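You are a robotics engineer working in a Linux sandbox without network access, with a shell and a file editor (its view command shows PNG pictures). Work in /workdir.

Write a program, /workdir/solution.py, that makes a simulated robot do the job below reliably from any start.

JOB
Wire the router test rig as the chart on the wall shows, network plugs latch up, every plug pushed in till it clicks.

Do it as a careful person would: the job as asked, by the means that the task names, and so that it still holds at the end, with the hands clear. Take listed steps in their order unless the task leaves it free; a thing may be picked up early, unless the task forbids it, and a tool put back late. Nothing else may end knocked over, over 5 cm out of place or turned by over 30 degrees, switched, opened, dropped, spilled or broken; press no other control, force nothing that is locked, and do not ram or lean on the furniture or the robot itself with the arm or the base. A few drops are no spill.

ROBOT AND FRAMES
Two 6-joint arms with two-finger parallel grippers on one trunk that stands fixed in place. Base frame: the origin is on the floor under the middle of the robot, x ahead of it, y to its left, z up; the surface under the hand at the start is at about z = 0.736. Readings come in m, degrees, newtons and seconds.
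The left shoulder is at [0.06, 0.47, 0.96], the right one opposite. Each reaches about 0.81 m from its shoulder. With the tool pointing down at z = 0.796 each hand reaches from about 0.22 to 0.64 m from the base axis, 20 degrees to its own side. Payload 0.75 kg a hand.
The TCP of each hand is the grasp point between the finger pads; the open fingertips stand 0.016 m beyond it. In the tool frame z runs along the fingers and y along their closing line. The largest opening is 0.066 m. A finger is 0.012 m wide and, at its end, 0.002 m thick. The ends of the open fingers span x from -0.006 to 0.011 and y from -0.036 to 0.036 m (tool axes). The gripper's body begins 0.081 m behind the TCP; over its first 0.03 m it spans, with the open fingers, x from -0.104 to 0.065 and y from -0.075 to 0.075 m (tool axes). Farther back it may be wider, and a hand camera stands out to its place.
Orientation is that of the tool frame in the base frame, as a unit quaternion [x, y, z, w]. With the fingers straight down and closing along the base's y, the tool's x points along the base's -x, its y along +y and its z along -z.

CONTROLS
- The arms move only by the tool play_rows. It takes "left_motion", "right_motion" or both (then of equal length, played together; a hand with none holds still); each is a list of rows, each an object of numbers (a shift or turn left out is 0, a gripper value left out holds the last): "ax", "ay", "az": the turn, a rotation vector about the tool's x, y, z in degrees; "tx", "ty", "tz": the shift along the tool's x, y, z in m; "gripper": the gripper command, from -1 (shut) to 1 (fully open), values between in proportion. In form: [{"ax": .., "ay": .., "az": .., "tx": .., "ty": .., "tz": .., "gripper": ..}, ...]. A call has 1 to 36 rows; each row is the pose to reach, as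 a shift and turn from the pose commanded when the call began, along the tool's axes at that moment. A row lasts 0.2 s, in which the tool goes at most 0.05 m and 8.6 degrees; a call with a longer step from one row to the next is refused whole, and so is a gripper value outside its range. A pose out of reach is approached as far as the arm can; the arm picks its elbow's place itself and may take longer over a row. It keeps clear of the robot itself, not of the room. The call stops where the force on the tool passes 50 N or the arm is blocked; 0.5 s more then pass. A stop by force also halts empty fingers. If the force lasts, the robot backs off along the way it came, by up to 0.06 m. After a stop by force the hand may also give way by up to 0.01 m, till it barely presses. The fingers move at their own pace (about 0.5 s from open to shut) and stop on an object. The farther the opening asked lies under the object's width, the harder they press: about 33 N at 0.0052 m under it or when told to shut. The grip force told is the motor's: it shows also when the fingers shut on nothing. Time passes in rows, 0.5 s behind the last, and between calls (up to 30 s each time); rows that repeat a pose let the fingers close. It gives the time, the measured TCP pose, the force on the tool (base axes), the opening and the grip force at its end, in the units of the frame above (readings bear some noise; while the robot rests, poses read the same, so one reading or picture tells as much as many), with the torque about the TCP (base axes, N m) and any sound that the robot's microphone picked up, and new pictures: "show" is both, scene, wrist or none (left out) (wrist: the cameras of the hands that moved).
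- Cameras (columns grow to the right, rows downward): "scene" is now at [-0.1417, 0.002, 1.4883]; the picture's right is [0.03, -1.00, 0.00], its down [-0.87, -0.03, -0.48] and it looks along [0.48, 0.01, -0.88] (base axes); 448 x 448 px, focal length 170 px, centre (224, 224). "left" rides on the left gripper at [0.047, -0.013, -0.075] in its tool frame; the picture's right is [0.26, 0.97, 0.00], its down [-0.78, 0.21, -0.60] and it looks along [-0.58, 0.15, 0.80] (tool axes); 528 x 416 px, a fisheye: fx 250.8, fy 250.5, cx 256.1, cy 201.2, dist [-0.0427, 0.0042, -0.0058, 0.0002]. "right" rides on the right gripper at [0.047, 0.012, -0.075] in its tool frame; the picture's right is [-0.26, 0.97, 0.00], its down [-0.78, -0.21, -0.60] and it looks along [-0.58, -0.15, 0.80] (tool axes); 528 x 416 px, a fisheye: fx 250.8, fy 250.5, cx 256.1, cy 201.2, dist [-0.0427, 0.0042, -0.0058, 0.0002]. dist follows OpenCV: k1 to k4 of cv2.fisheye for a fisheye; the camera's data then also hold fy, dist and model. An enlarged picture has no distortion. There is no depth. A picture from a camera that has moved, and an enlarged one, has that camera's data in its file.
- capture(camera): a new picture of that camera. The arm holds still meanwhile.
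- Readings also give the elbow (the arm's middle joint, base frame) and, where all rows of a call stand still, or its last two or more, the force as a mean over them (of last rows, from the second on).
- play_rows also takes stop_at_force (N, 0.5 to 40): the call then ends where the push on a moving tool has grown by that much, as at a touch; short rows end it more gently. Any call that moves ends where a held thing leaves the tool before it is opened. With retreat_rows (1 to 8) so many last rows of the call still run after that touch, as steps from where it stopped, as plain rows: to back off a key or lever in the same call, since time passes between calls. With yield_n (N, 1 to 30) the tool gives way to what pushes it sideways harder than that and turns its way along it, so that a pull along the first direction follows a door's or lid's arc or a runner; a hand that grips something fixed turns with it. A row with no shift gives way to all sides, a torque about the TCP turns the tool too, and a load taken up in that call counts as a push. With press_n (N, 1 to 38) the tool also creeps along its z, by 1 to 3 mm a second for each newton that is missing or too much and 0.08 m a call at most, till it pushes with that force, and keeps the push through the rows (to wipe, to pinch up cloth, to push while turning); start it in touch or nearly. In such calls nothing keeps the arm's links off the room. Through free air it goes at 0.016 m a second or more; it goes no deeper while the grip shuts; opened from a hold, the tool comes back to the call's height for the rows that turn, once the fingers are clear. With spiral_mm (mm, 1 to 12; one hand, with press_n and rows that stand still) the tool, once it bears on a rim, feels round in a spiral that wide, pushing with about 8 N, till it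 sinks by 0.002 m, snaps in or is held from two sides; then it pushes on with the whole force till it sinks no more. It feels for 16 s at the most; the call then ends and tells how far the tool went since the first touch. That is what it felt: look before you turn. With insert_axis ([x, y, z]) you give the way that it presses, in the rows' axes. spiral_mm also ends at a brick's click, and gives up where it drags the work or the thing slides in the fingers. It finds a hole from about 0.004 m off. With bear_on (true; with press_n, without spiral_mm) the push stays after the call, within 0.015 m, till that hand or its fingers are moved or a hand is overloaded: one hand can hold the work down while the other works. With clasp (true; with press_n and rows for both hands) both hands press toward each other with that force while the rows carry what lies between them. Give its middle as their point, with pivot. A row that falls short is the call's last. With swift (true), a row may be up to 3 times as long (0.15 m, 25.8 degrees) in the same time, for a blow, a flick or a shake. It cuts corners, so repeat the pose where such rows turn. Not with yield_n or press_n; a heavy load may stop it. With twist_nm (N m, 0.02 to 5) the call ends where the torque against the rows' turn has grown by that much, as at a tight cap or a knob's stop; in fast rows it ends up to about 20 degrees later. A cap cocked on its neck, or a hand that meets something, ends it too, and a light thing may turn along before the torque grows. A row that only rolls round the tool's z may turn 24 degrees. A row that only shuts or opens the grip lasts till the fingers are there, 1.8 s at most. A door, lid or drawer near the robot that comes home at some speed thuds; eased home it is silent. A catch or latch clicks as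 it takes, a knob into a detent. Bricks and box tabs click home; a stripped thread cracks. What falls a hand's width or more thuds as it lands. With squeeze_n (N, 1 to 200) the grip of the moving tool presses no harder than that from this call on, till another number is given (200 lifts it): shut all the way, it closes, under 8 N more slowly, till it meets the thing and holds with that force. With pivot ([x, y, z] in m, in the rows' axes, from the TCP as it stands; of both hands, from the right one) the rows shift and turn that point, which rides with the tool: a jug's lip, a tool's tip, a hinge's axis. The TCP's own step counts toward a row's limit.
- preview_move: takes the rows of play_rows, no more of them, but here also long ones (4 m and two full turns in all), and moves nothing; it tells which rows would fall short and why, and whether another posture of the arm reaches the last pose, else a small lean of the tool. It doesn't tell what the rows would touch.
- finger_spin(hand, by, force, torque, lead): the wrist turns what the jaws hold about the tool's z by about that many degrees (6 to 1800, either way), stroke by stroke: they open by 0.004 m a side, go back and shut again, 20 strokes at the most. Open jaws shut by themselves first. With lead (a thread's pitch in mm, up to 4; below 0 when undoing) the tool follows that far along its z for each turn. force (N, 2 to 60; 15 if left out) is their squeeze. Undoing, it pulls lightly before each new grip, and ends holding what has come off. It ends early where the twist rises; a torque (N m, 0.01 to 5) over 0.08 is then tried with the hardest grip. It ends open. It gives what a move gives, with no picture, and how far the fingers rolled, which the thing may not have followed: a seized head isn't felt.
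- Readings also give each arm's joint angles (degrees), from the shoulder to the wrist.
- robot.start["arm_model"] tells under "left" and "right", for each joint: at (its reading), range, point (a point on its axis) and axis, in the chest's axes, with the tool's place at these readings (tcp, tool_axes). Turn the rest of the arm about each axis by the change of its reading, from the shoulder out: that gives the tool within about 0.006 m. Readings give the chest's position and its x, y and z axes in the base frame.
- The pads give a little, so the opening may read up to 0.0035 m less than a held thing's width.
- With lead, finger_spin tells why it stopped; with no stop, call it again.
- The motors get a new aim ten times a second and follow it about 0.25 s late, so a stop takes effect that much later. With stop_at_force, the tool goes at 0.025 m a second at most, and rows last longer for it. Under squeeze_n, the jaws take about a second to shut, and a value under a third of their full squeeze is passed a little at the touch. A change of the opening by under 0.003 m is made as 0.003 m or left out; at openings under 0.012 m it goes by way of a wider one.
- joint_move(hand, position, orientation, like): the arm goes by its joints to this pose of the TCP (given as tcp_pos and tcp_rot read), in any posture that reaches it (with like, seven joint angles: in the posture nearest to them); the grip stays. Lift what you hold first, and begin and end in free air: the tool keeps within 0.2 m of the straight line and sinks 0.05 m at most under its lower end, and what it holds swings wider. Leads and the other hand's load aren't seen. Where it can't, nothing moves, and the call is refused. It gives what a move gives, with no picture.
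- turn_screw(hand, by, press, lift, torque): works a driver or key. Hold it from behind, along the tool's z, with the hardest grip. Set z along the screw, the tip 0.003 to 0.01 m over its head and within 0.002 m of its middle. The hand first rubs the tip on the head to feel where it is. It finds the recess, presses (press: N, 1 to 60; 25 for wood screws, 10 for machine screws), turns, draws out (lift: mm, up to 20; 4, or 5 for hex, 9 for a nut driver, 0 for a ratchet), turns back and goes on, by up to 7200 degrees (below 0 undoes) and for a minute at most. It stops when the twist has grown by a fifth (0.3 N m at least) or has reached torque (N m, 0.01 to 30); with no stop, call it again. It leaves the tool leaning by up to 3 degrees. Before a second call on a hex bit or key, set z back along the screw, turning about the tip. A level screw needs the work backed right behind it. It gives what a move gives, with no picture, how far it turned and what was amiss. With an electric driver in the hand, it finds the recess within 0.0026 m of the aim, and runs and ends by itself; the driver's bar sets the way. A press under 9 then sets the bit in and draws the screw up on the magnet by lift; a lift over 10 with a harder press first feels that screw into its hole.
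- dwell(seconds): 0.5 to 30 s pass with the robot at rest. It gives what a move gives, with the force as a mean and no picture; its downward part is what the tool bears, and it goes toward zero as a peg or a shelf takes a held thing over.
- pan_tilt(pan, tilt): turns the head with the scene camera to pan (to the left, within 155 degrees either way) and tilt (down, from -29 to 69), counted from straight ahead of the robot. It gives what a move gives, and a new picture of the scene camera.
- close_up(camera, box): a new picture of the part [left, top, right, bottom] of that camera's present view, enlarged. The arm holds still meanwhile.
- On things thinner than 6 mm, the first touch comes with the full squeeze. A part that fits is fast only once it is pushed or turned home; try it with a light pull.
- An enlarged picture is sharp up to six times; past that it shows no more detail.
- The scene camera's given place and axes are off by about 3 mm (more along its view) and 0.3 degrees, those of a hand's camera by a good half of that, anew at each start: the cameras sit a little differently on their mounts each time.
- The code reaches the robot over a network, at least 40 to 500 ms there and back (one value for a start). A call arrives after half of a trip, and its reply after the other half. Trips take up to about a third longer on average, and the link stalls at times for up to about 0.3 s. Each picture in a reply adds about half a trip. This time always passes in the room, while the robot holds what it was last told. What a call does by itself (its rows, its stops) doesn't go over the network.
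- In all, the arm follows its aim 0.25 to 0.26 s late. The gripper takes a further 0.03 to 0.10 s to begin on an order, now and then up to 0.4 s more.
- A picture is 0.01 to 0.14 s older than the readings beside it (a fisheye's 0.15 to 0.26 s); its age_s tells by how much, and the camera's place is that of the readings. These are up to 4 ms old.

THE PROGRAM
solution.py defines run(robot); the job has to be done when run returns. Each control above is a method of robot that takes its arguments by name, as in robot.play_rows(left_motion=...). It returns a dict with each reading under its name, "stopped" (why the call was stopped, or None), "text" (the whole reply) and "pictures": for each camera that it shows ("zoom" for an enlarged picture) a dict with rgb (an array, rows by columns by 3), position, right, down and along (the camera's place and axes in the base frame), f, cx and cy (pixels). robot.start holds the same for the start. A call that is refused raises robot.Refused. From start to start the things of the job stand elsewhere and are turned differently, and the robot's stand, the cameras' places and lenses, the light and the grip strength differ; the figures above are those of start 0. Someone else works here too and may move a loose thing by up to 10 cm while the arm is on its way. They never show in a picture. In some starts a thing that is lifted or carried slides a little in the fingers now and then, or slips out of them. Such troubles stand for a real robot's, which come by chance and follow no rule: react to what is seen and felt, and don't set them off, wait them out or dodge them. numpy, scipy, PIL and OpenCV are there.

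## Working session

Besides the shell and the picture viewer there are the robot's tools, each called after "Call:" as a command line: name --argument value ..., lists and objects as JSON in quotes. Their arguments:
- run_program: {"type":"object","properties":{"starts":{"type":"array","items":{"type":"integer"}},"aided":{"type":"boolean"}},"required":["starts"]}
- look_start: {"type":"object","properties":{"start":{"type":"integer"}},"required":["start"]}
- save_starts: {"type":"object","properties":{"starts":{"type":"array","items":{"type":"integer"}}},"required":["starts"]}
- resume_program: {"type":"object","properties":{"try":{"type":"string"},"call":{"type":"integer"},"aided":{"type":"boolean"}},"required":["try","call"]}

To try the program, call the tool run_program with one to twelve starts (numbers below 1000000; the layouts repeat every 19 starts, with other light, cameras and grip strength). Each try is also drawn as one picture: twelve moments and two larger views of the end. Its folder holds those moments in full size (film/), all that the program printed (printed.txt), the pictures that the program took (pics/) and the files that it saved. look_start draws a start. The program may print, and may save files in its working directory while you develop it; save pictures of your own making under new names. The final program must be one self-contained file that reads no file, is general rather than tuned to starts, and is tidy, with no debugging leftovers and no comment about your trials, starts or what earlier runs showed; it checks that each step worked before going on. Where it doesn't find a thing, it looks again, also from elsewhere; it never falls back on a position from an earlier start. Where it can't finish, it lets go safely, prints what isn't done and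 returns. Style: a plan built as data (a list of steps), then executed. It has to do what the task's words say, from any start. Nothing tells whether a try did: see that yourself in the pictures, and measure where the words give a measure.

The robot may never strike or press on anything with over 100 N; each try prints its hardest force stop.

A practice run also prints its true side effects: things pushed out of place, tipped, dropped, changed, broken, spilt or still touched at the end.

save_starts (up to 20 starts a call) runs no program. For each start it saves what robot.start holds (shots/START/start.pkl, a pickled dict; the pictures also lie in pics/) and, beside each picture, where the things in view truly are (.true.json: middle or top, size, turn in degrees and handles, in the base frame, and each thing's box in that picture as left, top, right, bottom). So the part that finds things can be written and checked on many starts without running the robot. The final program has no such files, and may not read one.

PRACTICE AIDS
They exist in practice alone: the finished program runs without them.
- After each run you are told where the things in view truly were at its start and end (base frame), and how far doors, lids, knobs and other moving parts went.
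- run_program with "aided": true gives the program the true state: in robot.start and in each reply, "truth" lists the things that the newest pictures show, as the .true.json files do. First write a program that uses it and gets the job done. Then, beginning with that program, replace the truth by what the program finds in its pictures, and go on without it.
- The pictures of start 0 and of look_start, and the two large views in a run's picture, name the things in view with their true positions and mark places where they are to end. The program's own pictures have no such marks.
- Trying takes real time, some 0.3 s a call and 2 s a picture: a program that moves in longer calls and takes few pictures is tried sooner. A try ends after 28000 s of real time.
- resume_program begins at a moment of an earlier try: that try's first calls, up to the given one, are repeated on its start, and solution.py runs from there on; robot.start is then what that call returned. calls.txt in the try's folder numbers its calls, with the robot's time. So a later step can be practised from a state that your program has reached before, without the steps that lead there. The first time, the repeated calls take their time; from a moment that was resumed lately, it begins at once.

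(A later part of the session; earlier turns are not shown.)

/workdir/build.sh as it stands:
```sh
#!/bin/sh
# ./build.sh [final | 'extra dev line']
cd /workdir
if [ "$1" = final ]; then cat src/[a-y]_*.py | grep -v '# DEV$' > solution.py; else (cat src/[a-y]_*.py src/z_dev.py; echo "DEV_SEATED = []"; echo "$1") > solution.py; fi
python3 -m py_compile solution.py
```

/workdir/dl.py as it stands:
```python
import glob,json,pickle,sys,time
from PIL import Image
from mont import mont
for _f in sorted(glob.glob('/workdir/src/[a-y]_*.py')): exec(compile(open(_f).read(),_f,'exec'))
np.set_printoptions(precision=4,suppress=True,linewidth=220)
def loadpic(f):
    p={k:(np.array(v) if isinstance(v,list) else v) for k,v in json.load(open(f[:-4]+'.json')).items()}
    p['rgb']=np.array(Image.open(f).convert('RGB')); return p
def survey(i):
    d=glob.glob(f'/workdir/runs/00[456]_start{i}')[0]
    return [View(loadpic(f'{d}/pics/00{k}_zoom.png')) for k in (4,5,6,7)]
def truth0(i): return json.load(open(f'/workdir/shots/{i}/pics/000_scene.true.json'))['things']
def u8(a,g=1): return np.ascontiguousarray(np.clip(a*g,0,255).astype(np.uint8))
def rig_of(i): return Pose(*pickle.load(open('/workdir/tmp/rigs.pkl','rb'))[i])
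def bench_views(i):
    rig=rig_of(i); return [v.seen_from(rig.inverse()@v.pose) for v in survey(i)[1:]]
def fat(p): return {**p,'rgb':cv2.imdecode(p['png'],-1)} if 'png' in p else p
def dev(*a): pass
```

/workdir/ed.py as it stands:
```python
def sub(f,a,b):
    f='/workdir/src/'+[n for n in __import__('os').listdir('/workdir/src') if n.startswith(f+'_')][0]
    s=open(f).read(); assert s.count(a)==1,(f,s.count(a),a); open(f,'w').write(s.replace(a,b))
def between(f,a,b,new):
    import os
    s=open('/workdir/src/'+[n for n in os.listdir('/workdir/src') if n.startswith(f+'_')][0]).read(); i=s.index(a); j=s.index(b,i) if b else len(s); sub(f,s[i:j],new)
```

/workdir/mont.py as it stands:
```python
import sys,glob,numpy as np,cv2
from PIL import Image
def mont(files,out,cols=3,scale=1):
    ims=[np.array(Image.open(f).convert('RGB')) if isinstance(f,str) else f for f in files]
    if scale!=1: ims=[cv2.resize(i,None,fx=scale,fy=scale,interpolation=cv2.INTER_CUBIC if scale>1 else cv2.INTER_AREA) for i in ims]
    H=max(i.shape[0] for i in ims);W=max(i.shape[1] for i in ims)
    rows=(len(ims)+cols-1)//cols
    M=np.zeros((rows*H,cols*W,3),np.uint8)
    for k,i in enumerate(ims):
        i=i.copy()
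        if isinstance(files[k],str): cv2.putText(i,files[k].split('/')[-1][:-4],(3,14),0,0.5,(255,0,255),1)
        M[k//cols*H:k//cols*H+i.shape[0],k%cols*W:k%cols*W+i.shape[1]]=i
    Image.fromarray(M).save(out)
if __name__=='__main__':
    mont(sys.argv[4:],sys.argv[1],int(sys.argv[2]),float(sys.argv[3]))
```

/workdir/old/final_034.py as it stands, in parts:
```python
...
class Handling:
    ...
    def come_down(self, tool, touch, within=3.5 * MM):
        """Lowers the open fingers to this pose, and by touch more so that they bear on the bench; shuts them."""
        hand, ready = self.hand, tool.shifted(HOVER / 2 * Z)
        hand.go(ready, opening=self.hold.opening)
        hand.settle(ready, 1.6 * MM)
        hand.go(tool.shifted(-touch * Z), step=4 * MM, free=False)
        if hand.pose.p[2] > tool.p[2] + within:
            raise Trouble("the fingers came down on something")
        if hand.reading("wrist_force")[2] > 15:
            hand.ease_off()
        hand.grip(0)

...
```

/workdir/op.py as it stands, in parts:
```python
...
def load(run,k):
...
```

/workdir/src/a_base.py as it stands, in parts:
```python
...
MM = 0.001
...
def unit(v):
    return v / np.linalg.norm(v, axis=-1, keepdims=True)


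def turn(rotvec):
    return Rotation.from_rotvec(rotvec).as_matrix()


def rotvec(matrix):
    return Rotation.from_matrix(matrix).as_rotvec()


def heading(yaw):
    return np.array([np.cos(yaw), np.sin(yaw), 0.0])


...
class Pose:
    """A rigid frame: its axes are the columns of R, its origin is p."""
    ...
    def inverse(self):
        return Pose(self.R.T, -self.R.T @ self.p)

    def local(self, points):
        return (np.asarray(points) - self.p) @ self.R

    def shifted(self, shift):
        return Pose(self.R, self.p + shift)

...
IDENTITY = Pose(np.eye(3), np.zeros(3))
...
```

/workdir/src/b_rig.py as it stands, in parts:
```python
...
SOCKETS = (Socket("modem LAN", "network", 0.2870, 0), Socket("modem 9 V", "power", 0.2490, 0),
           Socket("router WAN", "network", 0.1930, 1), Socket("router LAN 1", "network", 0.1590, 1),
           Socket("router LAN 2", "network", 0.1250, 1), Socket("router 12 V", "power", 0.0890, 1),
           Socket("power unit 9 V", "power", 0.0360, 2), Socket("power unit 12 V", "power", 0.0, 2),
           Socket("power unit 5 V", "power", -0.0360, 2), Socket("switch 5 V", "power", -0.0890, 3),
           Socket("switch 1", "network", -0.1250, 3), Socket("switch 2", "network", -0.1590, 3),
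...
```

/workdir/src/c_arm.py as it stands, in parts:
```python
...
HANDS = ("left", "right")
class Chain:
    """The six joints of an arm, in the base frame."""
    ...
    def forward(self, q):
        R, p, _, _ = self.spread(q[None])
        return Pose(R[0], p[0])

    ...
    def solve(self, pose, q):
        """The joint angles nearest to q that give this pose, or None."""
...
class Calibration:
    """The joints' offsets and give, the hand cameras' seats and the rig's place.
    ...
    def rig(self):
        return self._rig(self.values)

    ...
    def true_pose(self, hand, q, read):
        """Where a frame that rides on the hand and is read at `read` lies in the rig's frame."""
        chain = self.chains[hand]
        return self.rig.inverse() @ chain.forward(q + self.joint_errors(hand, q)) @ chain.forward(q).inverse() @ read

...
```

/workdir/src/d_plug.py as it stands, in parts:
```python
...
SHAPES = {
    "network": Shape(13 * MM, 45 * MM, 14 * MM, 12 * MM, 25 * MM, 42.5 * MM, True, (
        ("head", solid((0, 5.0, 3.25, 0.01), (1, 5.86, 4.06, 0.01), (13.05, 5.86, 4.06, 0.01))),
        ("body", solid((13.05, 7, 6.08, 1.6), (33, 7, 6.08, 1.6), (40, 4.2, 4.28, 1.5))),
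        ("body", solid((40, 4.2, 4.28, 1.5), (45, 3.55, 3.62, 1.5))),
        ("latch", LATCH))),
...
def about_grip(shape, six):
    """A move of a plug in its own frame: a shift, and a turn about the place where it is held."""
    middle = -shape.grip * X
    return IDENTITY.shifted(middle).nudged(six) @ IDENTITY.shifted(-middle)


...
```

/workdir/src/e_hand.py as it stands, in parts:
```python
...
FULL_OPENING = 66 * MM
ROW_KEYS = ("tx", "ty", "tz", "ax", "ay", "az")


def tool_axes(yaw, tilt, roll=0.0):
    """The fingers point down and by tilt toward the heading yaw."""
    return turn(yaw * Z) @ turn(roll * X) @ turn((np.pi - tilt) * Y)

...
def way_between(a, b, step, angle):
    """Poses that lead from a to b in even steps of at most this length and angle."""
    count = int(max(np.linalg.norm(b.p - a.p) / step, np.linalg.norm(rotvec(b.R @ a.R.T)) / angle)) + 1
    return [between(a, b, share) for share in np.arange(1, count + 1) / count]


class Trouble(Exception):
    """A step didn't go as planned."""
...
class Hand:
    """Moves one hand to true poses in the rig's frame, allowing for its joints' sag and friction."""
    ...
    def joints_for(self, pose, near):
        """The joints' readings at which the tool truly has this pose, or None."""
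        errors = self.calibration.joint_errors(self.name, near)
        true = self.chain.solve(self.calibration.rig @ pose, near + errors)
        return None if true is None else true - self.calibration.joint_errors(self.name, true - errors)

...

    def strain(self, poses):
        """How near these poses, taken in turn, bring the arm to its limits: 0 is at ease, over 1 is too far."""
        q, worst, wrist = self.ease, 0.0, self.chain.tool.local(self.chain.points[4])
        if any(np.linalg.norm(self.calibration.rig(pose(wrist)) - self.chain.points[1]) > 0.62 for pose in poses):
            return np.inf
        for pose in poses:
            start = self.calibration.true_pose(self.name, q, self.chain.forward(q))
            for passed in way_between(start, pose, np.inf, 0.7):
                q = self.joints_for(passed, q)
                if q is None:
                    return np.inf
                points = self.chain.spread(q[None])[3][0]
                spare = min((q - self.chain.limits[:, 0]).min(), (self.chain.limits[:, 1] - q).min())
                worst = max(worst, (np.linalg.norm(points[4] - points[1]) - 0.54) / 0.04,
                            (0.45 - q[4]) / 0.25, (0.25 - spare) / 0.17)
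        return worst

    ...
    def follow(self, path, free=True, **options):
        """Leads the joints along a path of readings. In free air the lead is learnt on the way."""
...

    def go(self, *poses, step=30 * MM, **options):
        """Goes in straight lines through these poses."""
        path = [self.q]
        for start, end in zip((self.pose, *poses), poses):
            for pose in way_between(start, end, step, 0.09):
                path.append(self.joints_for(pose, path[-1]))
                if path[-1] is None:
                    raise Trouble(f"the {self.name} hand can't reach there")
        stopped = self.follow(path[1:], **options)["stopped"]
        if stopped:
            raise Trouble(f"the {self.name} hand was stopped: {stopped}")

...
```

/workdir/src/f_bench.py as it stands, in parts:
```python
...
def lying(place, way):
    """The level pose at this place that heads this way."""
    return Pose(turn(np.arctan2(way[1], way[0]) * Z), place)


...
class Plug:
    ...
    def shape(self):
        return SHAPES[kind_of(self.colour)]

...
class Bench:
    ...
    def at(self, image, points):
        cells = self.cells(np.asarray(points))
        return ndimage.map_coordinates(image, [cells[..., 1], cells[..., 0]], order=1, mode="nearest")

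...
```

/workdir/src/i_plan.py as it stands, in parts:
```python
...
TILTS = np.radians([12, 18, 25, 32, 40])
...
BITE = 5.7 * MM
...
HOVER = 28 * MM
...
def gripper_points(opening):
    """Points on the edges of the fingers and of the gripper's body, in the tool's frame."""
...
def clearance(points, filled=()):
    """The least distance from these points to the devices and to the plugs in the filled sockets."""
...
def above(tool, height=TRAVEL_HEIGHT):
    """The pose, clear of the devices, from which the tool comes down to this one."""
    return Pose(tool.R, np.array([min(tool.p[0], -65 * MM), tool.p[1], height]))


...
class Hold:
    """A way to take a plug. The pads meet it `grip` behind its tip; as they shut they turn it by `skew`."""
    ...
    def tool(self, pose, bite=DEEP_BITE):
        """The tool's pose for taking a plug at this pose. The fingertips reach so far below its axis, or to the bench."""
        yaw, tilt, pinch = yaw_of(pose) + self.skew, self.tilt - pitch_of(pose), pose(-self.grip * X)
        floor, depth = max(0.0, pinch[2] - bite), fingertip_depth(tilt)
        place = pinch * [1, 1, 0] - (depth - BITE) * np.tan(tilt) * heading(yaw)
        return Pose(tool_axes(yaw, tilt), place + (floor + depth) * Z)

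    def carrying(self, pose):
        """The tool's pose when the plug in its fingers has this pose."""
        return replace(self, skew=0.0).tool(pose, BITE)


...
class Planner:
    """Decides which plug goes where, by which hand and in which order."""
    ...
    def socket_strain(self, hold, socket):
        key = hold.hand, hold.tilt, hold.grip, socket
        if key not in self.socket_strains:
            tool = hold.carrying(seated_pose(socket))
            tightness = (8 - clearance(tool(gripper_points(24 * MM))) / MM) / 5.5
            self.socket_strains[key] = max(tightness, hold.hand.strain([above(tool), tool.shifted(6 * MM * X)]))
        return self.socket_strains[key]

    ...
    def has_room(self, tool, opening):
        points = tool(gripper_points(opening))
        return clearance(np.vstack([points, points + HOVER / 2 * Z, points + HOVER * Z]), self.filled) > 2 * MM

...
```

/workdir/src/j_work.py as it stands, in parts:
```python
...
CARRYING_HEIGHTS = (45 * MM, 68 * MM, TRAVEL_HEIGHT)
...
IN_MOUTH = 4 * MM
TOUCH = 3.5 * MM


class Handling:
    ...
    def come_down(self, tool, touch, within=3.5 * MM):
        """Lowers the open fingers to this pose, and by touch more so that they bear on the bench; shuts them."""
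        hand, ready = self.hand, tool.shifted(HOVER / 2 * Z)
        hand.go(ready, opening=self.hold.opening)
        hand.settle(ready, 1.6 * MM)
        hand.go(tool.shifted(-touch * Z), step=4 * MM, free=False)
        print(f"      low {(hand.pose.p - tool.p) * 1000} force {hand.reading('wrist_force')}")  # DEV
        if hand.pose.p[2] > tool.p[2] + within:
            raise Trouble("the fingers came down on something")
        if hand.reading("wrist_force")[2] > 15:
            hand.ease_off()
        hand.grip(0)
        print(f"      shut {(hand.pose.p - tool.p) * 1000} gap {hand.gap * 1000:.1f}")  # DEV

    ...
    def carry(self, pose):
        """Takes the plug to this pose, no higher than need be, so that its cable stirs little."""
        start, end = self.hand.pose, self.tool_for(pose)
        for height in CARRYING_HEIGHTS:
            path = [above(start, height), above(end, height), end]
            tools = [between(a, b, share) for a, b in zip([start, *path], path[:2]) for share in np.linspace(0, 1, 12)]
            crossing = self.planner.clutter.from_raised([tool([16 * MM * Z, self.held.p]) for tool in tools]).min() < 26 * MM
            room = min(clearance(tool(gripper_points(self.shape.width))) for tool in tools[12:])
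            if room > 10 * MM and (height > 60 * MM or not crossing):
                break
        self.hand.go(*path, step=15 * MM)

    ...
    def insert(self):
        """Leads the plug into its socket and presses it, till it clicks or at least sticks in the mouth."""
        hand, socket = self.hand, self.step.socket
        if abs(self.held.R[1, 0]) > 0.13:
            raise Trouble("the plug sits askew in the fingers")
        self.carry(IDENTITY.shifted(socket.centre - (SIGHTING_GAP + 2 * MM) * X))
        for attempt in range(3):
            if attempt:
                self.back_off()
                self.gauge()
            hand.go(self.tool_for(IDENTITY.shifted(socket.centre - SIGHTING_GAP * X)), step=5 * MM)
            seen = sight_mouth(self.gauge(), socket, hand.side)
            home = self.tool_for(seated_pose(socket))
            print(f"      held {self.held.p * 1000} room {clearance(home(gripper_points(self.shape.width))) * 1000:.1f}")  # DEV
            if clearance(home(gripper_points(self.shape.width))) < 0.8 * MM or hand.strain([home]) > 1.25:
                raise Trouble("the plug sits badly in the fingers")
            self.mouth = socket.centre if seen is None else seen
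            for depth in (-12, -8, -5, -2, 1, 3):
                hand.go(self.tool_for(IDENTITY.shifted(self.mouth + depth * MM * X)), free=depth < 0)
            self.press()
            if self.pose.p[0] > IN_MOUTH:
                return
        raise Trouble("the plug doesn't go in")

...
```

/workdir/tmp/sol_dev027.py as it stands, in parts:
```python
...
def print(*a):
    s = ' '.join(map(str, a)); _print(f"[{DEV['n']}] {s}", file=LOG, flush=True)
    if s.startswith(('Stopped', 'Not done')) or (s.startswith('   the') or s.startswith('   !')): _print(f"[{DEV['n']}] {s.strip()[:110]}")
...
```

```bash
cd /workdir && cat runs/034_start108/printed.txt | cut -c1-110 | cat -n | head -40; python3 - <<'E'
import glob,os
d='runs/034_start108'
calls=[l.split() for l in open(d+'/calls.txt')]
U=[int(c[0]) for c in calls if c[3]=='close_up']
Z=sorted(glob.glob(d+'/pics/*_zoom.png'))
m=dict(zip(U,Z)); s='';k=-3;t=0
for c in calls:
    n=int(c[0]); dt=float(c[1])-t; t=float(c[1])
    s+= f'[{os.path.basename(m[n])[:3]}]' if n in m else c[3][0].upper()
    if c[3]=='joint_move': print(k,n,s,round(dt,1)); s='';k+=1
E
```

```text
     1	plug in: green plug, disk station LAN, right hand
     2	   the plug sits badly in the fingers
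     3	plug in: black plug, router 12 V, left hand
     4	plug in: black plug, power unit 12 V, left hand
     5	plug in: yellow plug, switch 1, right hand
     6	hand over: yellow plug, router LAN 2, right hand
     7	tug: yellow plug, router LAN 2, right hand
     8	plug in: yellow plug, router LAN 2, left hand
     9	plug in: black plug, power unit 5 V, right hand
    10	plug in: black plug, switch 5 V, right hand
    11	plug in: blue plug, router WAN, left hand
    12	plug in: blue plug, modem LAN, left hand
    13	plug in: black plug, modem 9 V, left hand
    14	plug in: black plug, power unit 9 V, left hand
    15	plug in: green plug, disk station LAN, right hand
    16	   the plug is not fully in disk station LAN
    17	push home: green plug, disk station LAN, right hand
    18	plug in: green plug, switch 3, right hand
    19	   the right hand was stopped: stopped in row 6 (right hand): the force on the tool passed its limit at 50 N (
    20	plug in: green plug, switch 3, right hand
    21	Done: yellow lead from router LAN 2 to switch 1
    22	Done: black lead from power unit 5 V to switch 5 V
    23	Done: black lead from router 12 V to power unit 12 V
    24	Done: black lead from modem 9 V to power unit 9 V
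    25	Done: green lead from switch 3 to disk station LAN
    26	Done: blue lead from modem LAN to router WAN
-3 1 J 2.2
-2 2 J 2.1
-1 28 P[004][005][006][007][008]PCPCPCPCPCPCPCPCPPPJ 1.2
0 48 PCPCPCPCPCPCPCPCPPPJ 1.2
1 83 [061][062][063]P[066]PPPPP[073]PP[077]PPPPPPPPPPP[092]P[094]PPPPPPJ 1.2
2 113 [104][105][106]PPP[111]PPPPP[118]PP[121]PPPPPPPPP[133]PPPJ 1.3
3 140 [139][140][141]P[144]PPPP[149]PP[153]PPPPPPPPP[164]PPPJ 1.1
4 169 [169][170][172]PPP[177]PPPP[182]PP[185]PPPPPPPPP[196]PPPJ 1.2
5 187 [202][203][204]P[207]PPPPP[213]PPPPPPJ 1.3
6 201 [222][223][224]PPPPPPPPPPJ 1.3
7 232 [237][238][239]PPP[244]PPPPP[250]PP[253]PPPPPPPPPP[265]PPPJ 1.2
8 260 [271][272][273]PP[276]PPPP[281]PP[285]PPPPPPPPP[295]PPPJ 1.2
9 289 [301][302][303]P[305]PPPPP[312]PP[315]PPPPPPPPPP[326]PPPJ 1.2
10 321 [332][333][334]PP[337]PPPPPPPP[347]PP[350]PPPPPPPPP[360]PPPJ 1.2
11 351 [365][366][367]P[370]PPPPPPP[378]PP[381]PPPPPPPPP[391]PPPJ 1.2
12 380 [397][398][399]P[401]PPPPPP[408]PP[411]PPPPPPPPP[422]PPPJ 1.2
13 408 [427][428][429]P[431]PPPPP[438]PP[441]PPPPPPPPP[451]PPPJ 1.2
14 441 [456][457][458]PP[462]PPPPPP[469]PP[472]PPPPPPPPPPPP[486]PPPJ 1.1
15 458 [491][492][493]P[495]PPPPPPP[503]PPPJ 1.1
16 483 [509][510][511]PP[514]PPPPPP[521]PP[524]PPPPPPPPJ 4.5
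17 512 [535][536][537]P[539]PPPPP[545]PP[548]PPPPPPPPPP[560]PPPJ 1.3
18 531 [565][566][567]P[569]P[571]P[573]P[575]P[577]P[579]PPPJ 1.2
19 547 P[585]P[587]P[589]P[591]P[593]P[596]PPPJ 1.3
```

```bash
cd /workdir && cat > solution.py <<'E'
def run(robot):
    s = robot.start
    for k in ("clock", "stopped", "right_tcp_pos", "right_joint angles"):
        print(k, s.get(k))
E
```

```text
(no output)
```

Call:
resume_program --try "034_start108" --call 473

```text
start 108: the program ran to its end; ended at 1087 s after 0 calls; force stops 1, the hardest at 50 N; side effects: rig lead a is still touched; picture: runs/036_start108/film.png
truly, at the start (base frame, m): blue network lead middle [0.261, 0.227, 0.738]; blue network plug middle [0.333, 0.248, 0.741], turned -89.0 degrees; blue network plug middle [0.333, 0.227, 0.741], turned -74.0 degrees; yellow network lead middle [0.304, -0.101, 0.739]; yellow network plug middle [0.405, -0.047, 0.741], turned -80.0 degrees; yellow network plug middle [0.409, -0.143, 0.741], turned -96.0 degrees; green network lead middle [0.363, -0.308, 0.738]; green network plug middle [0.38, -0.251, 0.741], turned -48.0 degrees; green network plug middle [0.451, -0.29, 0.741], turned -104.0 degrees; power lead middle [0.247, 0.081, 0.739]; power plug middle [0.311, 0.154, 0.741], turned -52.0 degrees; power plug middle [0.336, 0.12, 0.741], turned -56.0 degrees; power lead middle [0.293, 0.04, 0.739]; power plug middle [0.37, -0.001, 0.741], turned -121.0 degrees; power plug middle [0.385, 0.067, 0.741], turned -69.0 degrees; power lead middle [0.279, -0.161, 0.737]
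truly, at the end (base frame, m): blue network lead middle [0.367, 0.211, 0.759]; blue network plug middle [0.436, 0.262, 0.765], turned -85.0 degrees; blue network plug middle [0.441, 0.169, 0.765], turned -88.0 degrees; yellow network lead middle [0.373, -0.028, 0.753]; yellow network plug middle [0.445, 0.1, 0.765], turned -85.0 degrees; yellow network plug middle [0.461, -0.148, 0.765], turned -89.0 degrees; green network lead middle [0.38, -0.239, 0.759]; green network plug middle [0.417, -0.16, 0.763], turned -74.0 degrees; green network plug middle [0.47, -0.291, 0.765], turned -88.0 degrees; power lead middle [0.365, 0.114, 0.759]; power plug middle [0.436, 0.224, 0.765], turned -86.0 degrees; power plug middle [0.449, 0.012, 0.765], turned -87.0 degrees; power lead middle [0.369, 0.005, 0.751]; power plug middle [0.452, -0.024, 0.765], turned -87.0 degrees; power plug middle [0.446, 0.064, 0.765], turned -85.0 degrees; power lead middle [0.362, -0.093, 0.753]
clock 1086.4
stopped None
right_tcp_pos [0.3985, -0.1613, 0.7727]
right_joint angles [43.1, 28.4, 0.0, 116.0, 169.8, -9.4, -145.0]
```

```bash
cd /workdir && ./build.sh final && cmp solution.py old/final_034.py && echo restored
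```

```text
restored
```

```bash
cd /workdir && cat > tmp/e35.py <<'E'
from ed import sub, between
sub('e','''ROW_KEYS = ("tx", "ty", "tz", "ax", "ay", "az")
''','''ROW_KEYS = ("tx", "ty", "tz", "ax", "ay", "az")
TURN_STEP = 0.09
LEAST_BEND = np.radians(7)
LONGEST_JOINT_STEP = np.radians(40)
LEANS = np.radians(np.arange(0, 36, 5))
''')
sub('e','''    def strain(self, poses):
''','''    def bend(self, q):
        """How far the wrist is from being straight or bent upward, where its joints whirl round into their stops."""
        within = np.all((self.chain.limits[:, 0] < q) & (q < self.chain.limits[:, 1]))
        return within * max(q[4], 0.0) * np.sin(max(abs(q[3]), np.pi / 2))

    def strain(self, poses):
''')
sub('e','(0.45 - q[4]) / 0.25','(0.45 - self.bend(q)) / 0.25')
between('e','    def go(self, *poses','        if stopped:','''    def joints_along(self, poses, leans):
        """The joints' readings at these poses, with the fingers leant toward the shoulder; None if the arm can't follow."""
        path, shoulder = [self.q], self.calibration.rig.local(self.chain.points[0])
        least = min(LEAST_BEND, self.bend(path[0]) - 0.03)
        for pose, lean in zip(poses, leans):
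            q = self.joints_for(Pose(turn(lean * unit(np.cross(Z, pose.p - shoulder))) @ pose.R, pose.p), path[-1])
            if q is None or (least > 0 and (self.bend(q) < least or np.abs(q - path[-1]).max() > LONGEST_JOINT_STEP)):
                return None
            path.append(q)
        return path[1:]

    def route(self, poses, step):
        """The joints' path in straight lines through these poses, or None; and by how much the tool leans on it.

        To keep the wrist bent, the tool leans on the way or, if that won't do, to the end.
        """
        way = [pose for start, end in zip((self.pose, *poses), poses) for pose in way_between(start, end, step, TURN_STEP)]
        rising = TURN_STEP * np.arange(1, len(way) + 1)
        for most, lean in itertools.product((np.minimum(rising, rising[-1] - rising), rising), LEANS):
            path = self.joints_along(way, np.minimum(most, lean))
            if path:
                return path, lean
        return None, np.inf

    def go(self, *poses, step=30 * MM, **options):
        """Goes in straight lines through these poses."""
        path, _ = self.route(poses, step)
        if _: print(f"   ! lean {np.degrees(_):.0f}")  # DEV
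        if path is None:
            raise Trouble(f"the {self.name} hand can't reach there")
        stopped = self.follow(path, **options)["stopped"]
''')
sub('j','''        hand, ready = self.hand, tool.shifted(HOVER / 2 * Z)
''','''        hand, ready = self.hand, tool.shifted(HOVER / 2 * Z)
        if hand.strain([tool]) > MOST_STRAIN:
            raise Trouble("the hand can't take hold that way")
''')
sub('j','hand.strain([home]) > 1.25','hand.strain([home]) > MOST_STRAIN')
sub('j','''TOUCH = 3.5 * MM
''','''TOUCH = 3.5 * MM
MOST_STRAIN = 1.25
''')
sub('j','''            if room > 10 * MM and (height > 60 * MM or not crossing):
''','''            _, lean = self.hand.route(path, 15 * MM)
            if room > 10 * MM and (height > 60 * MM or not crossing) and lean < 0.1:
''')
E
python3 -c "exec(open('tmp/e35.py').read())" && cat > tmp/w4.py <<'E'
from dl import *
import types,collections
class FakeHand(Hand):
    def __init__(s,name,C):
        s._q=C.chains[name].at.copy(); Hand.__init__(s,None,name,C)
    q=property(lambda s:s._q)
    read_pose=property(lambda s:s.chain.forward(s._q))
def setup(d):
    model,values,r,p=pickle.load(open(d+'/cal.pkl','rb'))
    C=Calibration({h:Chain(model[h],np.array([0,0,.96])) for h in HANDS},Pose(r,p)); C.values=values
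    return C,{h:FakeHand(h,C) for h in HANDS}
def work(d):
    out=[]; cnt=collections.Counter()
    C,H=setup(d); N=pickle.load(open(d+'/notes.pkl','rb'))
    for n in N:
        h=H[n[1]]; h._q=n[2]; start=h.pose; end=C.true_pose(n[1],n[3],h.chain.forward(n[3]))
        if h.bend(n[2])==0: continue
        if n[0]<48: kind,poses,step='cal',[end],.03
        elif start.p[2]>.25: kind,poses,step='hover',[above(end),end],.03
        elif end.p[2]>.25: kind,poses,step='away',[start.shifted(.05*Z),end],.03
        elif np.linalg.norm((end.p-start.p)[:2])>.02 and end.p[2]<.06 and start.p[2]>.028 or np.linalg.norm(rotvec(end.R@start.R.T))>.35: kind,poses,step='carry',[above(start,.045),above(end,.045),end],.015
        else: kind,poses,step='short',[end],.015
        path,lean=h.route(poses,step); cnt[kind]+=1
        if lean>0:
            s=f"{d[5:]} {n[0]} {kind} {np.degrees(n[2][3:]).round()} -> {np.degrees(n[3][3:]).round()} lean {np.degrees(lean):.0f}"
            if kind=='carry' and lean>.1:
                for z in (.068,.085):
                    path,lean=h.route([above(start,z),above(end,z),end],step); s+=f' / {np.degrees(lean):.0f}'
            if path:
                T=C.true_pose(n[1],path[-1],h.chain.forward(path[-1])); s+=f' end {np.degrees(path[-1][3:]).round()} off {np.degrees(np.linalg.norm(rotvec(T.R@end.R.T))):.0f} minbend {min(np.degrees(h.bend(q)) for q in path):.0f}'
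            out.append(s)
        elif kind=='short' and h.strain([end])>1.25 and end.p[2]<.045: out.append(f"{d[5:]} {n[0]} strain {h.strain([end]):.2f} {np.degrees(n[3][3:]).round()} z {end.p[2]:.3f}")
    return out,cnt
if __name__=='__main__':
    tot=collections.Counter()
    for d in sorted(glob.glob('runs/02[79]_*')+glob.glob('runs/032_*')):
        out,cnt=work(d); tot+=cnt
        for s in out: print(s)
    print(tot)
E
cp tmp/w4.py ./w4.py; time python3 w4.py
```

```text
027_start32 85 carry [  72.   13. -117.] -> [-50.  20.  82.] lean 5 end [-50.  20.  82.] off 0 minbend 8
027_start33 181 carry [  86.   17. -123.] -> [126. -16. -95.] lean 5 end [-54.  17.  85.] off 0 minbend 8
032_start40 361 strain 1.80 [ 128.   19. -150.] z 0.013
032_start40 365 carry [ 118.   17. -140.] -> [ 250.   22. -217.] lean 15 / 10 / inf
Counter({'short': 4327, 'cal': 428, 'hover': 376, 'away': 376, 'carry': 282})
real	1m2.443s
user	1m1.247s
sys	0m0.263s
```

```bash
cd /workdir && cat > tmp/e36.py <<'E'
from ed import sub, between
sub('e','LEAST_BEND = np.radians(7)','LEAST_BEND = np.radians(8)')
between('e','        To keep the wrist bent','            if path:','''        Where the wrist would straighten, the tool goes slowly and leans on the way or, if that won't do, to the end.
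        """
        for to_the_end, lean in itertools.product((False, True), LEANS):
            pace = 0.5 if lean else 1.0
            way = [pose for start, end in zip((self.pose, *poses), poses)
                   for pose in way_between(start, end, pace * step, pace * TURN_STEP)]
            rising = pace * TURN_STEP * np.arange(1, len(way) + 1)
            most = rising if to_the_end else np.minimum(rising, rising[-1] - rising)
            path = self.joints_along(way, np.minimum(most, lean))
''')
sub('j','''        if hand.strain([tool]) > MOST_STRAIN:
''','''        if hand.lean_needed(ready, tool):
''')
sub('j','hand.strain([home]) > MOST_STRAIN','hand.strain([home]) > 1.25')
sub('j','''MOST_STRAIN = 1.25
''','')
sub('j','''            _, lean = self.hand.route(path, 15 * MM)
            if room > 10 * MM and (height > 60 * MM or not crossing) and lean < 0.1:
''','''            if room > 10 * MM and (height > 60 * MM or not crossing) and self.hand.lean_needed(*path) < 0.1:
''')
sub('e','''    def go(self, *poses, step''','''    def lean_needed(self, *poses):
        return self.route(poses, 15 * MM)[1]

    def go(self, *poses, step''')
E
python3 -c "exec(open('tmp/e36.py').read())" && cat > w5.py <<'E'
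from w4 import *
import multiprocessing
def sim(a):
    d,seed=a; rng=np.random.default_rng(seed); C,H=setup(d); out=[]; cnt=collections.Counter()
    P=Planner(list(H.values()),[])
    for _ in range(900):
        h=H[HANDS[rng.integers(2)]]; socket=SOCKETS[rng.integers(14)]; shape=SHAPES[socket.kind]
        hold=Hold(h,TILTS[rng.integers(5)],shape.grip)
        if P.socket_strain(hold,socket)>=1: continue
        pose=lying(np.array([rng.uniform(-.17,0),socket.y+rng.normal()*.08,BITE]),heading(rng.uniform(-1.6,1.6)))
        tool=hold.tool(pose)
        if not P.has_room(tool,.024) or h.strain([above(tool),tool])>=1: continue
        h._q=h.chain.solve(h.rest,h.ease); rest=C.rig.inverse()@h.rest; cnt['n']+=1
        def go(tag,*poses,step=.03):
            path,lean=h.route(poses,step)
            if path is None: cnt[tag+' FAIL']+=1; out.append(f'{tag} FAIL from {np.degrees(h._q).round()} tilt {np.degrees(hold.tilt):.0f} {socket.name} {h.name}'); raise Trouble()
            h._q=path[-1]
            if lean:
                off=np.degrees(np.linalg.norm(rotvec(h.pose.R@poses[-1].R.T)))
                room=min(clearance(C.true_pose(h.name,q,h.chain.forward(q))(gripper_points(.014))) for q in path)
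                cnt[f"{tag} {np.degrees(lean):02.0f}{' end' if off>1 else ''}"]+=1
                if room<.003: out.append(f'{tag} lean {np.degrees(lean):.0f} room {room*1000:.1f} {socket.name}')
        try:
            go('hover',above(tool),tool.shifted(HOVER*Z))
            tool=hold.tool(pose@Pose(turn(rng.normal()*.04*Y),np.zeros(3)))
            if h.lean_needed(tool.shifted(HOVER/2*Z),tool): cnt['refused']+=1
            else:
                go('ready',tool.shifted(HOVER/2*Z)); go('down',tool.shifted(-TOUCH*Z),step=.004)
                go('lift',h.pose.shifted(.028*Z-.006*X),step=.008)
                held=hold.carrying(pose).inverse()@pose@about_grip(shape,np.r_[0,0,0,rng.normal(size=3)*[.03,.05,.02]])
                T=lambda x: IDENTITY.shifted(socket.centre+x*X)@held.inverse()
                start,end=h.pose,T(-.02)
                for height in CARRYING_HEIGHTS:
                    path=[above(start,height),above(end,height),end]
                    tools = [between(a, b, share) for a, b in zip([start, *path], path[:2]) for share in np.linspace(0, 1, 12)]
                    if min(clearance(t(gripper_points(shape.width))) for t in tools[12:])>.01 and h.lean_needed(*path)<.1: break
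                go('carry',*path,step=.015); go('sight',T(-.018),step=.005)
                if h.strain([T(shape.head)])>1.25: cnt['badly']+=1
                else:
                    for x in (-12,-8,-5,-2,1,3,shape.head*1000): go('insert',T(x/1000))
                    go('up',h.pose.shifted(.022*Z-.005*X),step=.01)
            t=h.pose; lifted=t.shifted(max(0,.07-t.p[2])*Z-.006*X)
            go('w1',lifted,step=.01); go('w2',above(lifted),step=.015); go('w3',above(lifted).shifted(.05*Z),rest.shifted(-.03*Z))
        except Trouble: pass
    return out,cnt
if __name__=='__main__':
    ds=sorted(glob.glob('runs/02[79]_*')+glob.glob('runs/032_*')); tot=collections.Counter(); O=[]
    with multiprocessing.Pool() as p:
        for out,cnt in p.map(sim,[(d,i) for i,d in enumerate(ds)]): tot+=cnt; O+=out
    print(*O[:40],sep='\n'); print(sorted(tot.items()))
E
nproc; time OMP_NUM_THREADS=1 OPENBLAS_NUM_THREADS=1 timeout 560 python3 w5.py
```

```text
2

[('badly', 1), ('carry 05', 346), ('carry 10', 125), ('carry 15', 66), ('carry 20', 8), ('down 05 end', 7), ('hover 05', 7), ('hover 05 end', 1), ('n', 5261), ('refused', 6), ('w3 05', 2)]
real	8m35.726s
user	15m38.607s
sys	0m0.219s
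```

```bash
cd /workdir && python3 - <<'E'
from ed import sub
sub('j','''        hand, ready = self.hand, tool.shifted(HOVER / 2 * Z)
        if hand.lean_needed(ready, tool):
''','''        hand, ready, low = self.hand, tool.shifted(HOVER / 2 * Z), tool.shifted(-touch * Z)
        if hand.lean_needed(ready, low):
''')
sub('j','hand.go(tool.shifted(-touch * Z), step=4 * MM, free=False)','hand.go(low, step=4 * MM, free=False)')
E
./build.sh && diff -r old/src_034 src
```

```text
diff -r old/src_034/e_hand.py src/e_hand.py
6a7,10
> TURN_STEP = 0.09
> LEAST_BEND = np.radians(8)
> LONGEST_JOINT_STEP = np.radians(40)
> LEANS = np.radians(np.arange(0, 36, 5))
93a98,102
>     def bend(self, q):
>         """How far the wrist is from being straight or bent upward, where its joints whirl round into their stops."""
>         within = np.all((self.chain.limits[:, 0] < q) & (q < self.chain.limits[:, 1]))
>         return within * max(q[4], 0.0) * np.sin(max(abs(q[3]), np.pi / 2))
> 
108c117
<                             (0.45 - q[4]) / 0.25, (0.25 - spare) / 0.17)
---
>                             (0.45 - self.bend(q)) / 0.25, (0.25 - spare) / 0.17)
145a155,184
>     def joints_along(self, poses, leans):
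>         """The joints' readings at these poses, with the fingers leant toward the shoulder; None if the arm can't follow."""
>         path, shoulder = [self.q], self.calibration.rig.local(self.chain.points[0])
>         least = min(LEAST_BEND, self.bend(path[0]) - 0.03)
>         for pose, lean in zip(poses, leans):
>             q = self.joints_for(Pose(turn(lean * unit(np.cross(Z, pose.p - shoulder))) @ pose.R, pose.p), path[-1])
>             if q is None or (least > 0 and (self.bend(q) < least or np.abs(q - path[-1]).max() > LONGEST_JOINT_STEP)):
>                 return None
>             path.append(q)
>         return path[1:]
> 
>     def route(self, poses, step):
>         """The joints' path in straight lines through these poses, or None; and by how much the tool leans on it.
> 
>         Where the wrist would straighten, the tool goes slowly and leans on the way or, if that won't do, to the end.
>         """
>         for to_the_end, lean in itertools.product((False, True), LEANS):
>             pace = 0.5 if lean else 1.0
>             way = [pose for start, end in zip((self.pose, *poses), poses)
>                    for pose in way_between(start, end, pace * step, pace * TURN_STEP)]
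>             rising = pace * TURN_STEP * np.arange(1, len(way) + 1)
>             most = rising if to_the_end else np.minimum(rising, rising[-1] - rising)
>             path = self.joints_along(way, np.minimum(most, lean))
>             if path:
>                 return path, lean
>         return None, np.inf
> 
>     def lean_needed(self, *poses):
>         return self.route(poses, 15 * MM)[1]
> 
148,154c187,191
<         path = [self.q]
<         for start, end in zip((self.pose, *poses), poses):
<             for pose in way_between(start, end, step, 0.09):
<                 path.append(self.joints_for(pose, path[-1]))
<                 if path[-1] is None:
<                     raise Trouble(f"the {self.name} hand can't reach there")
<         stopped = self.follow(path[1:], **options)["stopped"]
---
>         path, _ = self.route(poses, step)
>         if _: print(f"   ! lean {np.degrees(_):.0f}")  # DEV
>         if path is None:
>             raise Trouble(f"the {self.name} hand can't reach there")
>         stopped = self.follow(path, **options)["stopped"]
diff -r old/src_034/j_work.py src/j_work.py
168c168,170
<         hand, ready = self.hand, tool.shifted(HOVER / 2 * Z)
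---
>         hand, ready, low = self.hand, tool.shifted(HOVER / 2 * Z), tool.shifted(-touch * Z)
>         if hand.lean_needed(ready, low):
>             raise Trouble("the hand can't take hold that way")
171c173
<         hand.go(tool.shifted(-touch * Z), step=4 * MM, free=False)
---
>         hand.go(low, step=4 * MM, free=False)
240c242
<             if room > 10 * MM and (height > 60 * MM or not crossing):
---
>             if room > 10 * MM and (height > 60 * MM or not crossing) and self.hand.lean_needed(*path) < 0.1:
```

Call:
run_program --starts '[32,33,40,108,118]'

```text
start 32: the program ran to its end; ended at 994 s after 482 calls; force stops 1, the hardest at 50 N; side effects: none; picture: runs/037_start32/film.png
truly, at the start (base frame, m): blue network lead middle [0.262, 0.226, 0.738]; blue network plug middle [0.335, 0.248, 0.741], turned -88.0 degrees; blue network plug middle [0.333, 0.227, 0.741], turned -73.0 degrees; yellow network lead middle [0.303, -0.105, 0.739]; yellow network plug middle [0.401, -0.047, 0.741], turned -79.0 degrees; yellow network plug middle [0.408, -0.159, 0.741], turned -106.0 degrees; green network lead middle [0.361, -0.311, 0.738]; green network plug middle [0.379, -0.254, 0.741], turned -50.0 degrees; green network plug middle [0.451, -0.299, 0.741], turned -109.0 degrees; power lead middle [0.247, 0.081, 0.739]; power plug middle [0.311, 0.154, 0.741], turned -52.0 degrees; power plug middle [0.336, 0.12, 0.741], turned -57.0 degrees; power lead middle [0.292, 0.042, 0.739]; power plug middle [0.366, 0.0, 0.741], turned -124.0 degrees; power plug middle [0.385, 0.068, 0.741], turned -69.0 degrees; power lead middle [0.279, -0.161, 0.737]
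truly, at the end (base frame, m): blue network lead middle [0.367, 0.211, 0.759]; blue network plug middle [0.435, 0.262, 0.765], turned -85.0 degrees; blue network plug middle [0.441, 0.169, 0.765], turned -87.0 degrees; yellow network lead middle [0.374, -0.029, 0.753]; yellow network plug middle [0.446, 0.101, 0.765], turned -86.0 degrees; yellow network plug middle [0.461, -0.148, 0.765], turned -88.0 degrees; green network lead middle [0.395, -0.261, 0.76]; power lead middle [0.365, 0.114, 0.758]; power plug middle [0.436, 0.224, 0.765], turned -86.0 degrees; power plug middle [0.449, 0.012, 0.765], turned -87.0 degrees; power lead middle [0.37, 0.006, 0.751]; power plug middle [0.452, -0.024, 0.765], turned -87.0 degrees; power plug middle [0.446, 0.065, 0.765], turned -86.0 degrees; power lead middle [0.362, -0.093, 0.753]; power plug middle [0.453, -0.06, 0.766], turned -86.0 degrees; pink keycap middle [0.382, 0.443, 0.74], turned -88.0 degrees
[87] ! lean 5
[143] the plug lies otherwise than it seemed
[219] the plug sits askew in the fingers
15 moves, 1104 s

start 33: the program ran to its end; ended at 1123 s after 495 calls; force stops 4, the hardest at 50 N; side effects: none; picture: runs/037_start33/film.png
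truly, at the start (base frame, m): blue network lead middle [0.281, 0.361, 0.737]; blue network plug middle [0.349, 0.316, 0.74], turned -149.0 degrees; blue network plug middle [0.28, 0.277, 0.74], turned -163.0 degrees; yellow network lead middle [0.306, -0.066, 0.737]; yellow network plug middle [0.41, -0.007, 0.74], turned -75.0 degrees; yellow network plug middle [0.401, -0.142, 0.74], turned -118.0 degrees; green network lead middle [0.268, -0.235, 0.737]; green network plug middle [0.344, -0.234, 0.74], turned -106.0 degrees; green network plug middle [0.333, -0.275, 0.74], turned -106.0 degrees; power lead middle [0.285, 0.176, 0.737]; power plug middle [0.363, 0.192, 0.74], turned -98.0 degrees; power plug middle [0.392, 0.143, 0.74], turned -103.0 degrees; power lead middle [0.274, 0.026, 0.737]; power plug middle [0.379, 0.037, 0.74], turned -96.0 degrees; power plug middle [0.349, 0.02, 0.74], turned -64.0 degrees; power lead middle [0.279, -0.158, 0.737]
truly, at the end (base frame, m): blue network lead middle [0.387, 0.24, 0.759]; blue network plug middle [0.463, 0.28, 0.765], turned -95.0 degrees; blue network plug middle [0.454, 0.187, 0.764], turned -96.0 degrees; yellow network lead middle [0.357, 0.002, 0.755]; yellow network plug middle [0.448, 0.119, 0.764], turned -93.0 degrees; yellow network plug middle [0.426, -0.129, 0.764], turned -97.0 degrees; green network lead middle [0.344, -0.23, 0.761]; green network plug middle [0.42, -0.198, 0.765], turned -93.0 degrees; green network plug middle [0.413, -0.272, 0.765], turned -95.0 degrees; power lead middle [0.37, 0.145, 0.759]; power plug middle [0.457, 0.243, 0.765], turned -95.0 degrees; power plug middle [0.439, 0.031, 0.765], turned -97.0 degrees; power lead middle [0.348, 0.042, 0.749]; power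 plug middle [0.443, 0.084, 0.765], turned -98.0 degrees; power plug middle [0.436, -0.006, 0.765], turned -94.0 degrees; power lead middle [0.337, -0.067, 0.749]
[174] ! lean 5
[324] the fingers came down on something
[336] the fingers came down on something
16 moves, 1225 s

start 40: the program ran to its end; ended at 1059 s after 495 calls; force stops 0; side effects: none; picture: runs/037_start40/film.png
truly, at the start (base frame, m): blue network lead middle [0.259, 0.365, 0.74]; blue network plug middle [0.329, 0.396, 0.743], turned -82.0 degrees; blue network plug middle [0.335, 0.355, 0.743], turned -82.0 degrees; yellow network lead middle [0.346, 0.059, 0.739]; yellow network plug middle [0.442, 0.102, 0.743], turned -77.0 degrees; yellow network plug middle [0.452, 0.061, 0.743], turned -77.0 degrees; green network lead middle [0.327, -0.075, 0.744]; green network plug middle [0.414, -0.105, 0.743], turned -97.0 degrees; green network plug middle [0.321, -0.148, 0.743], turned -162.0 degrees; power lead middle [0.31, 0.376, 0.741]; power plug middle [0.415, 0.378, 0.742], turned -117.0 degrees; power plug middle [0.353, 0.268, 0.742], turned -149.0 degrees; power lead middle [0.271, 0.108, 0.739]; power plug middle [0.335, 0.189, 0.742], turned -42.0 degrees; power plug middle [0.368, 0.124, 0.742], turned -61.0 degrees; power lead middle [0.282, -0.083, 0.739]
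truly, at the end (base frame, m): blue network lead middle [0.379, 0.355, 0.76]; blue network plug middle [0.445, 0.41, 0.767], turned -83.0 degrees; blue network plug middle [0.456, 0.317, 0.767], turned -84.0 degrees; yellow network lead middle [0.398, 0.115, 0.756]; yellow network plug middle [0.463, 0.248, 0.767], turned -82.0 degrees; yellow network plug middle [0.491, 0.001, 0.767], turned -85.0 degrees; green network lead middle [0.431, -0.114, 0.761]; power lead middle [0.382, 0.258, 0.761]; power plug middle [0.447, 0.372, 0.767], turned -85.0 degrees; power plug middle [0.47, 0.161, 0.767], turned -85.0 degrees; power lead middle [0.379, 0.161, 0.751]; power plug middle [0.465, 0.213, 0.767], turned -83.0 degrees; power plug middle [0.476, 0.125, 0.767], turned -84.0 degrees; power lead middle [0.389, 0.054, 0.754]; power plug middle [0.486, 0.036, 0.766], turned -84.0 degrees; switch plate middle [0.177, 0.639, 0.749], turned -84.0 degrees
[312] ! lean 5
[320] ! lean 10
[388] the plug lies otherwise than it seemed
[419] the plug is not in modem 9 V
[428] the plug lies otherwise than it seemed
16 moves, 1189 s

start 108: the program ran to its end; ended at 1122 s after 467 calls; force stops 3, the hardest at 50 N; side effects: none; picture: runs/037_start108/film.png
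truly, at the start (base frame, m): blue network lead middle [0.261, 0.227, 0.738]; blue network plug middle [0.333, 0.248, 0.741], turned -89.0 degrees; blue network plug middle [0.333, 0.227, 0.741], turned -74.0 degrees; yellow network lead middle [0.304, -0.101, 0.739]; yellow network plug middle [0.405, -0.047, 0.741], turned -80.0 degrees; yellow network plug middle [0.409, -0.143, 0.741], turned -96.0 degrees; green network lead middle [0.363, -0.308, 0.738]; green network plug middle [0.38, -0.251, 0.741], turned -48.0 degrees; green network plug middle [0.451, -0.29, 0.741], turned -104.0 degrees; power lead middle [0.247, 0.081, 0.739]; power plug middle [0.311, 0.154, 0.741], turned -52.0 degrees; power plug middle [0.336, 0.12, 0.741], turned -56.0 degrees; power lead middle [0.293, 0.04, 0.739]; power plug middle [0.37, -0.001, 0.741], turned -121.0 degrees; power plug middle [0.385, 0.067, 0.741], turned -69.0 degrees; power lead middle [0.279, -0.161, 0.737]
truly, at the end (base frame, m): blue network lead middle [0.367, 0.211, 0.759]; blue network plug middle [0.436, 0.262, 0.765], turned -85.0 degrees; blue network plug middle [0.441, 0.169, 0.765], turned -88.0 degrees; yellow network lead middle [0.373, -0.029, 0.753]; yellow network plug middle [0.446, 0.1, 0.765], turned -85.0 degrees; yellow network plug middle [0.461, -0.148, 0.765], turned -89.0 degrees; green network lead middle [0.396, -0.261, 0.759]; power lead middle [0.365, 0.114, 0.759]; power plug middle [0.436, 0.224, 0.766], turned -86.0 degrees; power plug middle [0.449, 0.012, 0.765], turned -87.0 degrees; power lead middle [0.369, 0.007, 0.751]; power plug middle [0.452, -0.024, 0.765], turned -88.0 degrees; power plug middle [0.446, 0.064, 0.765], turned -86.0 degrees; power lead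 middle [0.362, -0.093, 0.753]; power plug middle [0.453, -0.06, 0.766], turned -86.0 degrees; pink keycap middle [0.382, 0.442, 0.74], turned -88.0 degrees
[90] ! lean 5
14 moves, 1162 s

start 118: the program ran to its end; ended at 1158 s after 526 calls; force stops 1, the hardest at 50 N; side effects: none; picture: runs/037_start118/film.png
truly, at the start (base frame, m): blue network lead middle [0.383, 0.402, 0.738]; blue network plug middle [0.364, 0.474, 0.741], turned -4.0 degrees; blue network plug middle [0.458, 0.442, 0.741], turned -78.0 degrees; yellow network lead middle [0.3, 0.11, 0.738]; yellow network plug middle [0.408, 0.131, 0.741], turned -90.0 degrees; yellow network plug middle [0.397, 0.062, 0.741], turned -103.0 degrees; green network lead middle [0.389, -0.052, 0.74]; green network plug middle [0.443, -0.107, 0.741], turned -151.0 degrees; green network plug middle [0.402, -0.126, 0.741], turned -154.0 degrees; power lead middle [0.324, 0.241, 0.737]; power plug middle [0.42, 0.241, 0.74], turned -100.0 degrees; power plug middle [0.414, 0.205, 0.74], turned -99.0 degrees; power lead middle [0.354, 0.299, 0.737]; power plug middle [0.449, 0.311, 0.74], turned -94.0 degrees; power plug middle [0.446, 0.258, 0.74], turned -106.0 degrees; power lead middle [0.331, -0.014, 0.738]
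truly, at the end (base frame, m): blue network lead middle [0.423, 0.35, 0.758]; blue network plug middle [0.495, 0.311, 0.765], turned -88.0 degrees; yellow network lead middle [0.426, 0.114, 0.755]; yellow network plug middle [0.499, 0.243, 0.765], turned -85.0 degrees; yellow network plug middle [0.513, -0.006, 0.765], turned -88.0 degrees; green network lead middle [0.447, -0.116, 0.761]; power lead middle [0.409, 0.158, 0.749]; power plug middle [0.499, 0.207, 0.765], turned -86.0 degrees; power plug middle [0.504, 0.118, 0.765], turned -87.0 degrees; power lead middle [0.419, 0.256, 0.757]; power plug middle [0.49, 0.367, 0.765], turned -86.0 degrees; power plug middle [0.502, 0.154, 0.765], turned -87.0 degrees; power lead middle [0.42, 0.053, 0.755]; power plug middle [0.51, 0.029, 0.765], turned -87.0 degrees; power plug middle [0.507, 0.082, 0.765], turned -87.0 degrees; switch plate middle [0.235, 0.648, 0.748], turned -87.0 degrees
[459] the plug lies otherwise than it seemed
18 moves, 1224 s
```

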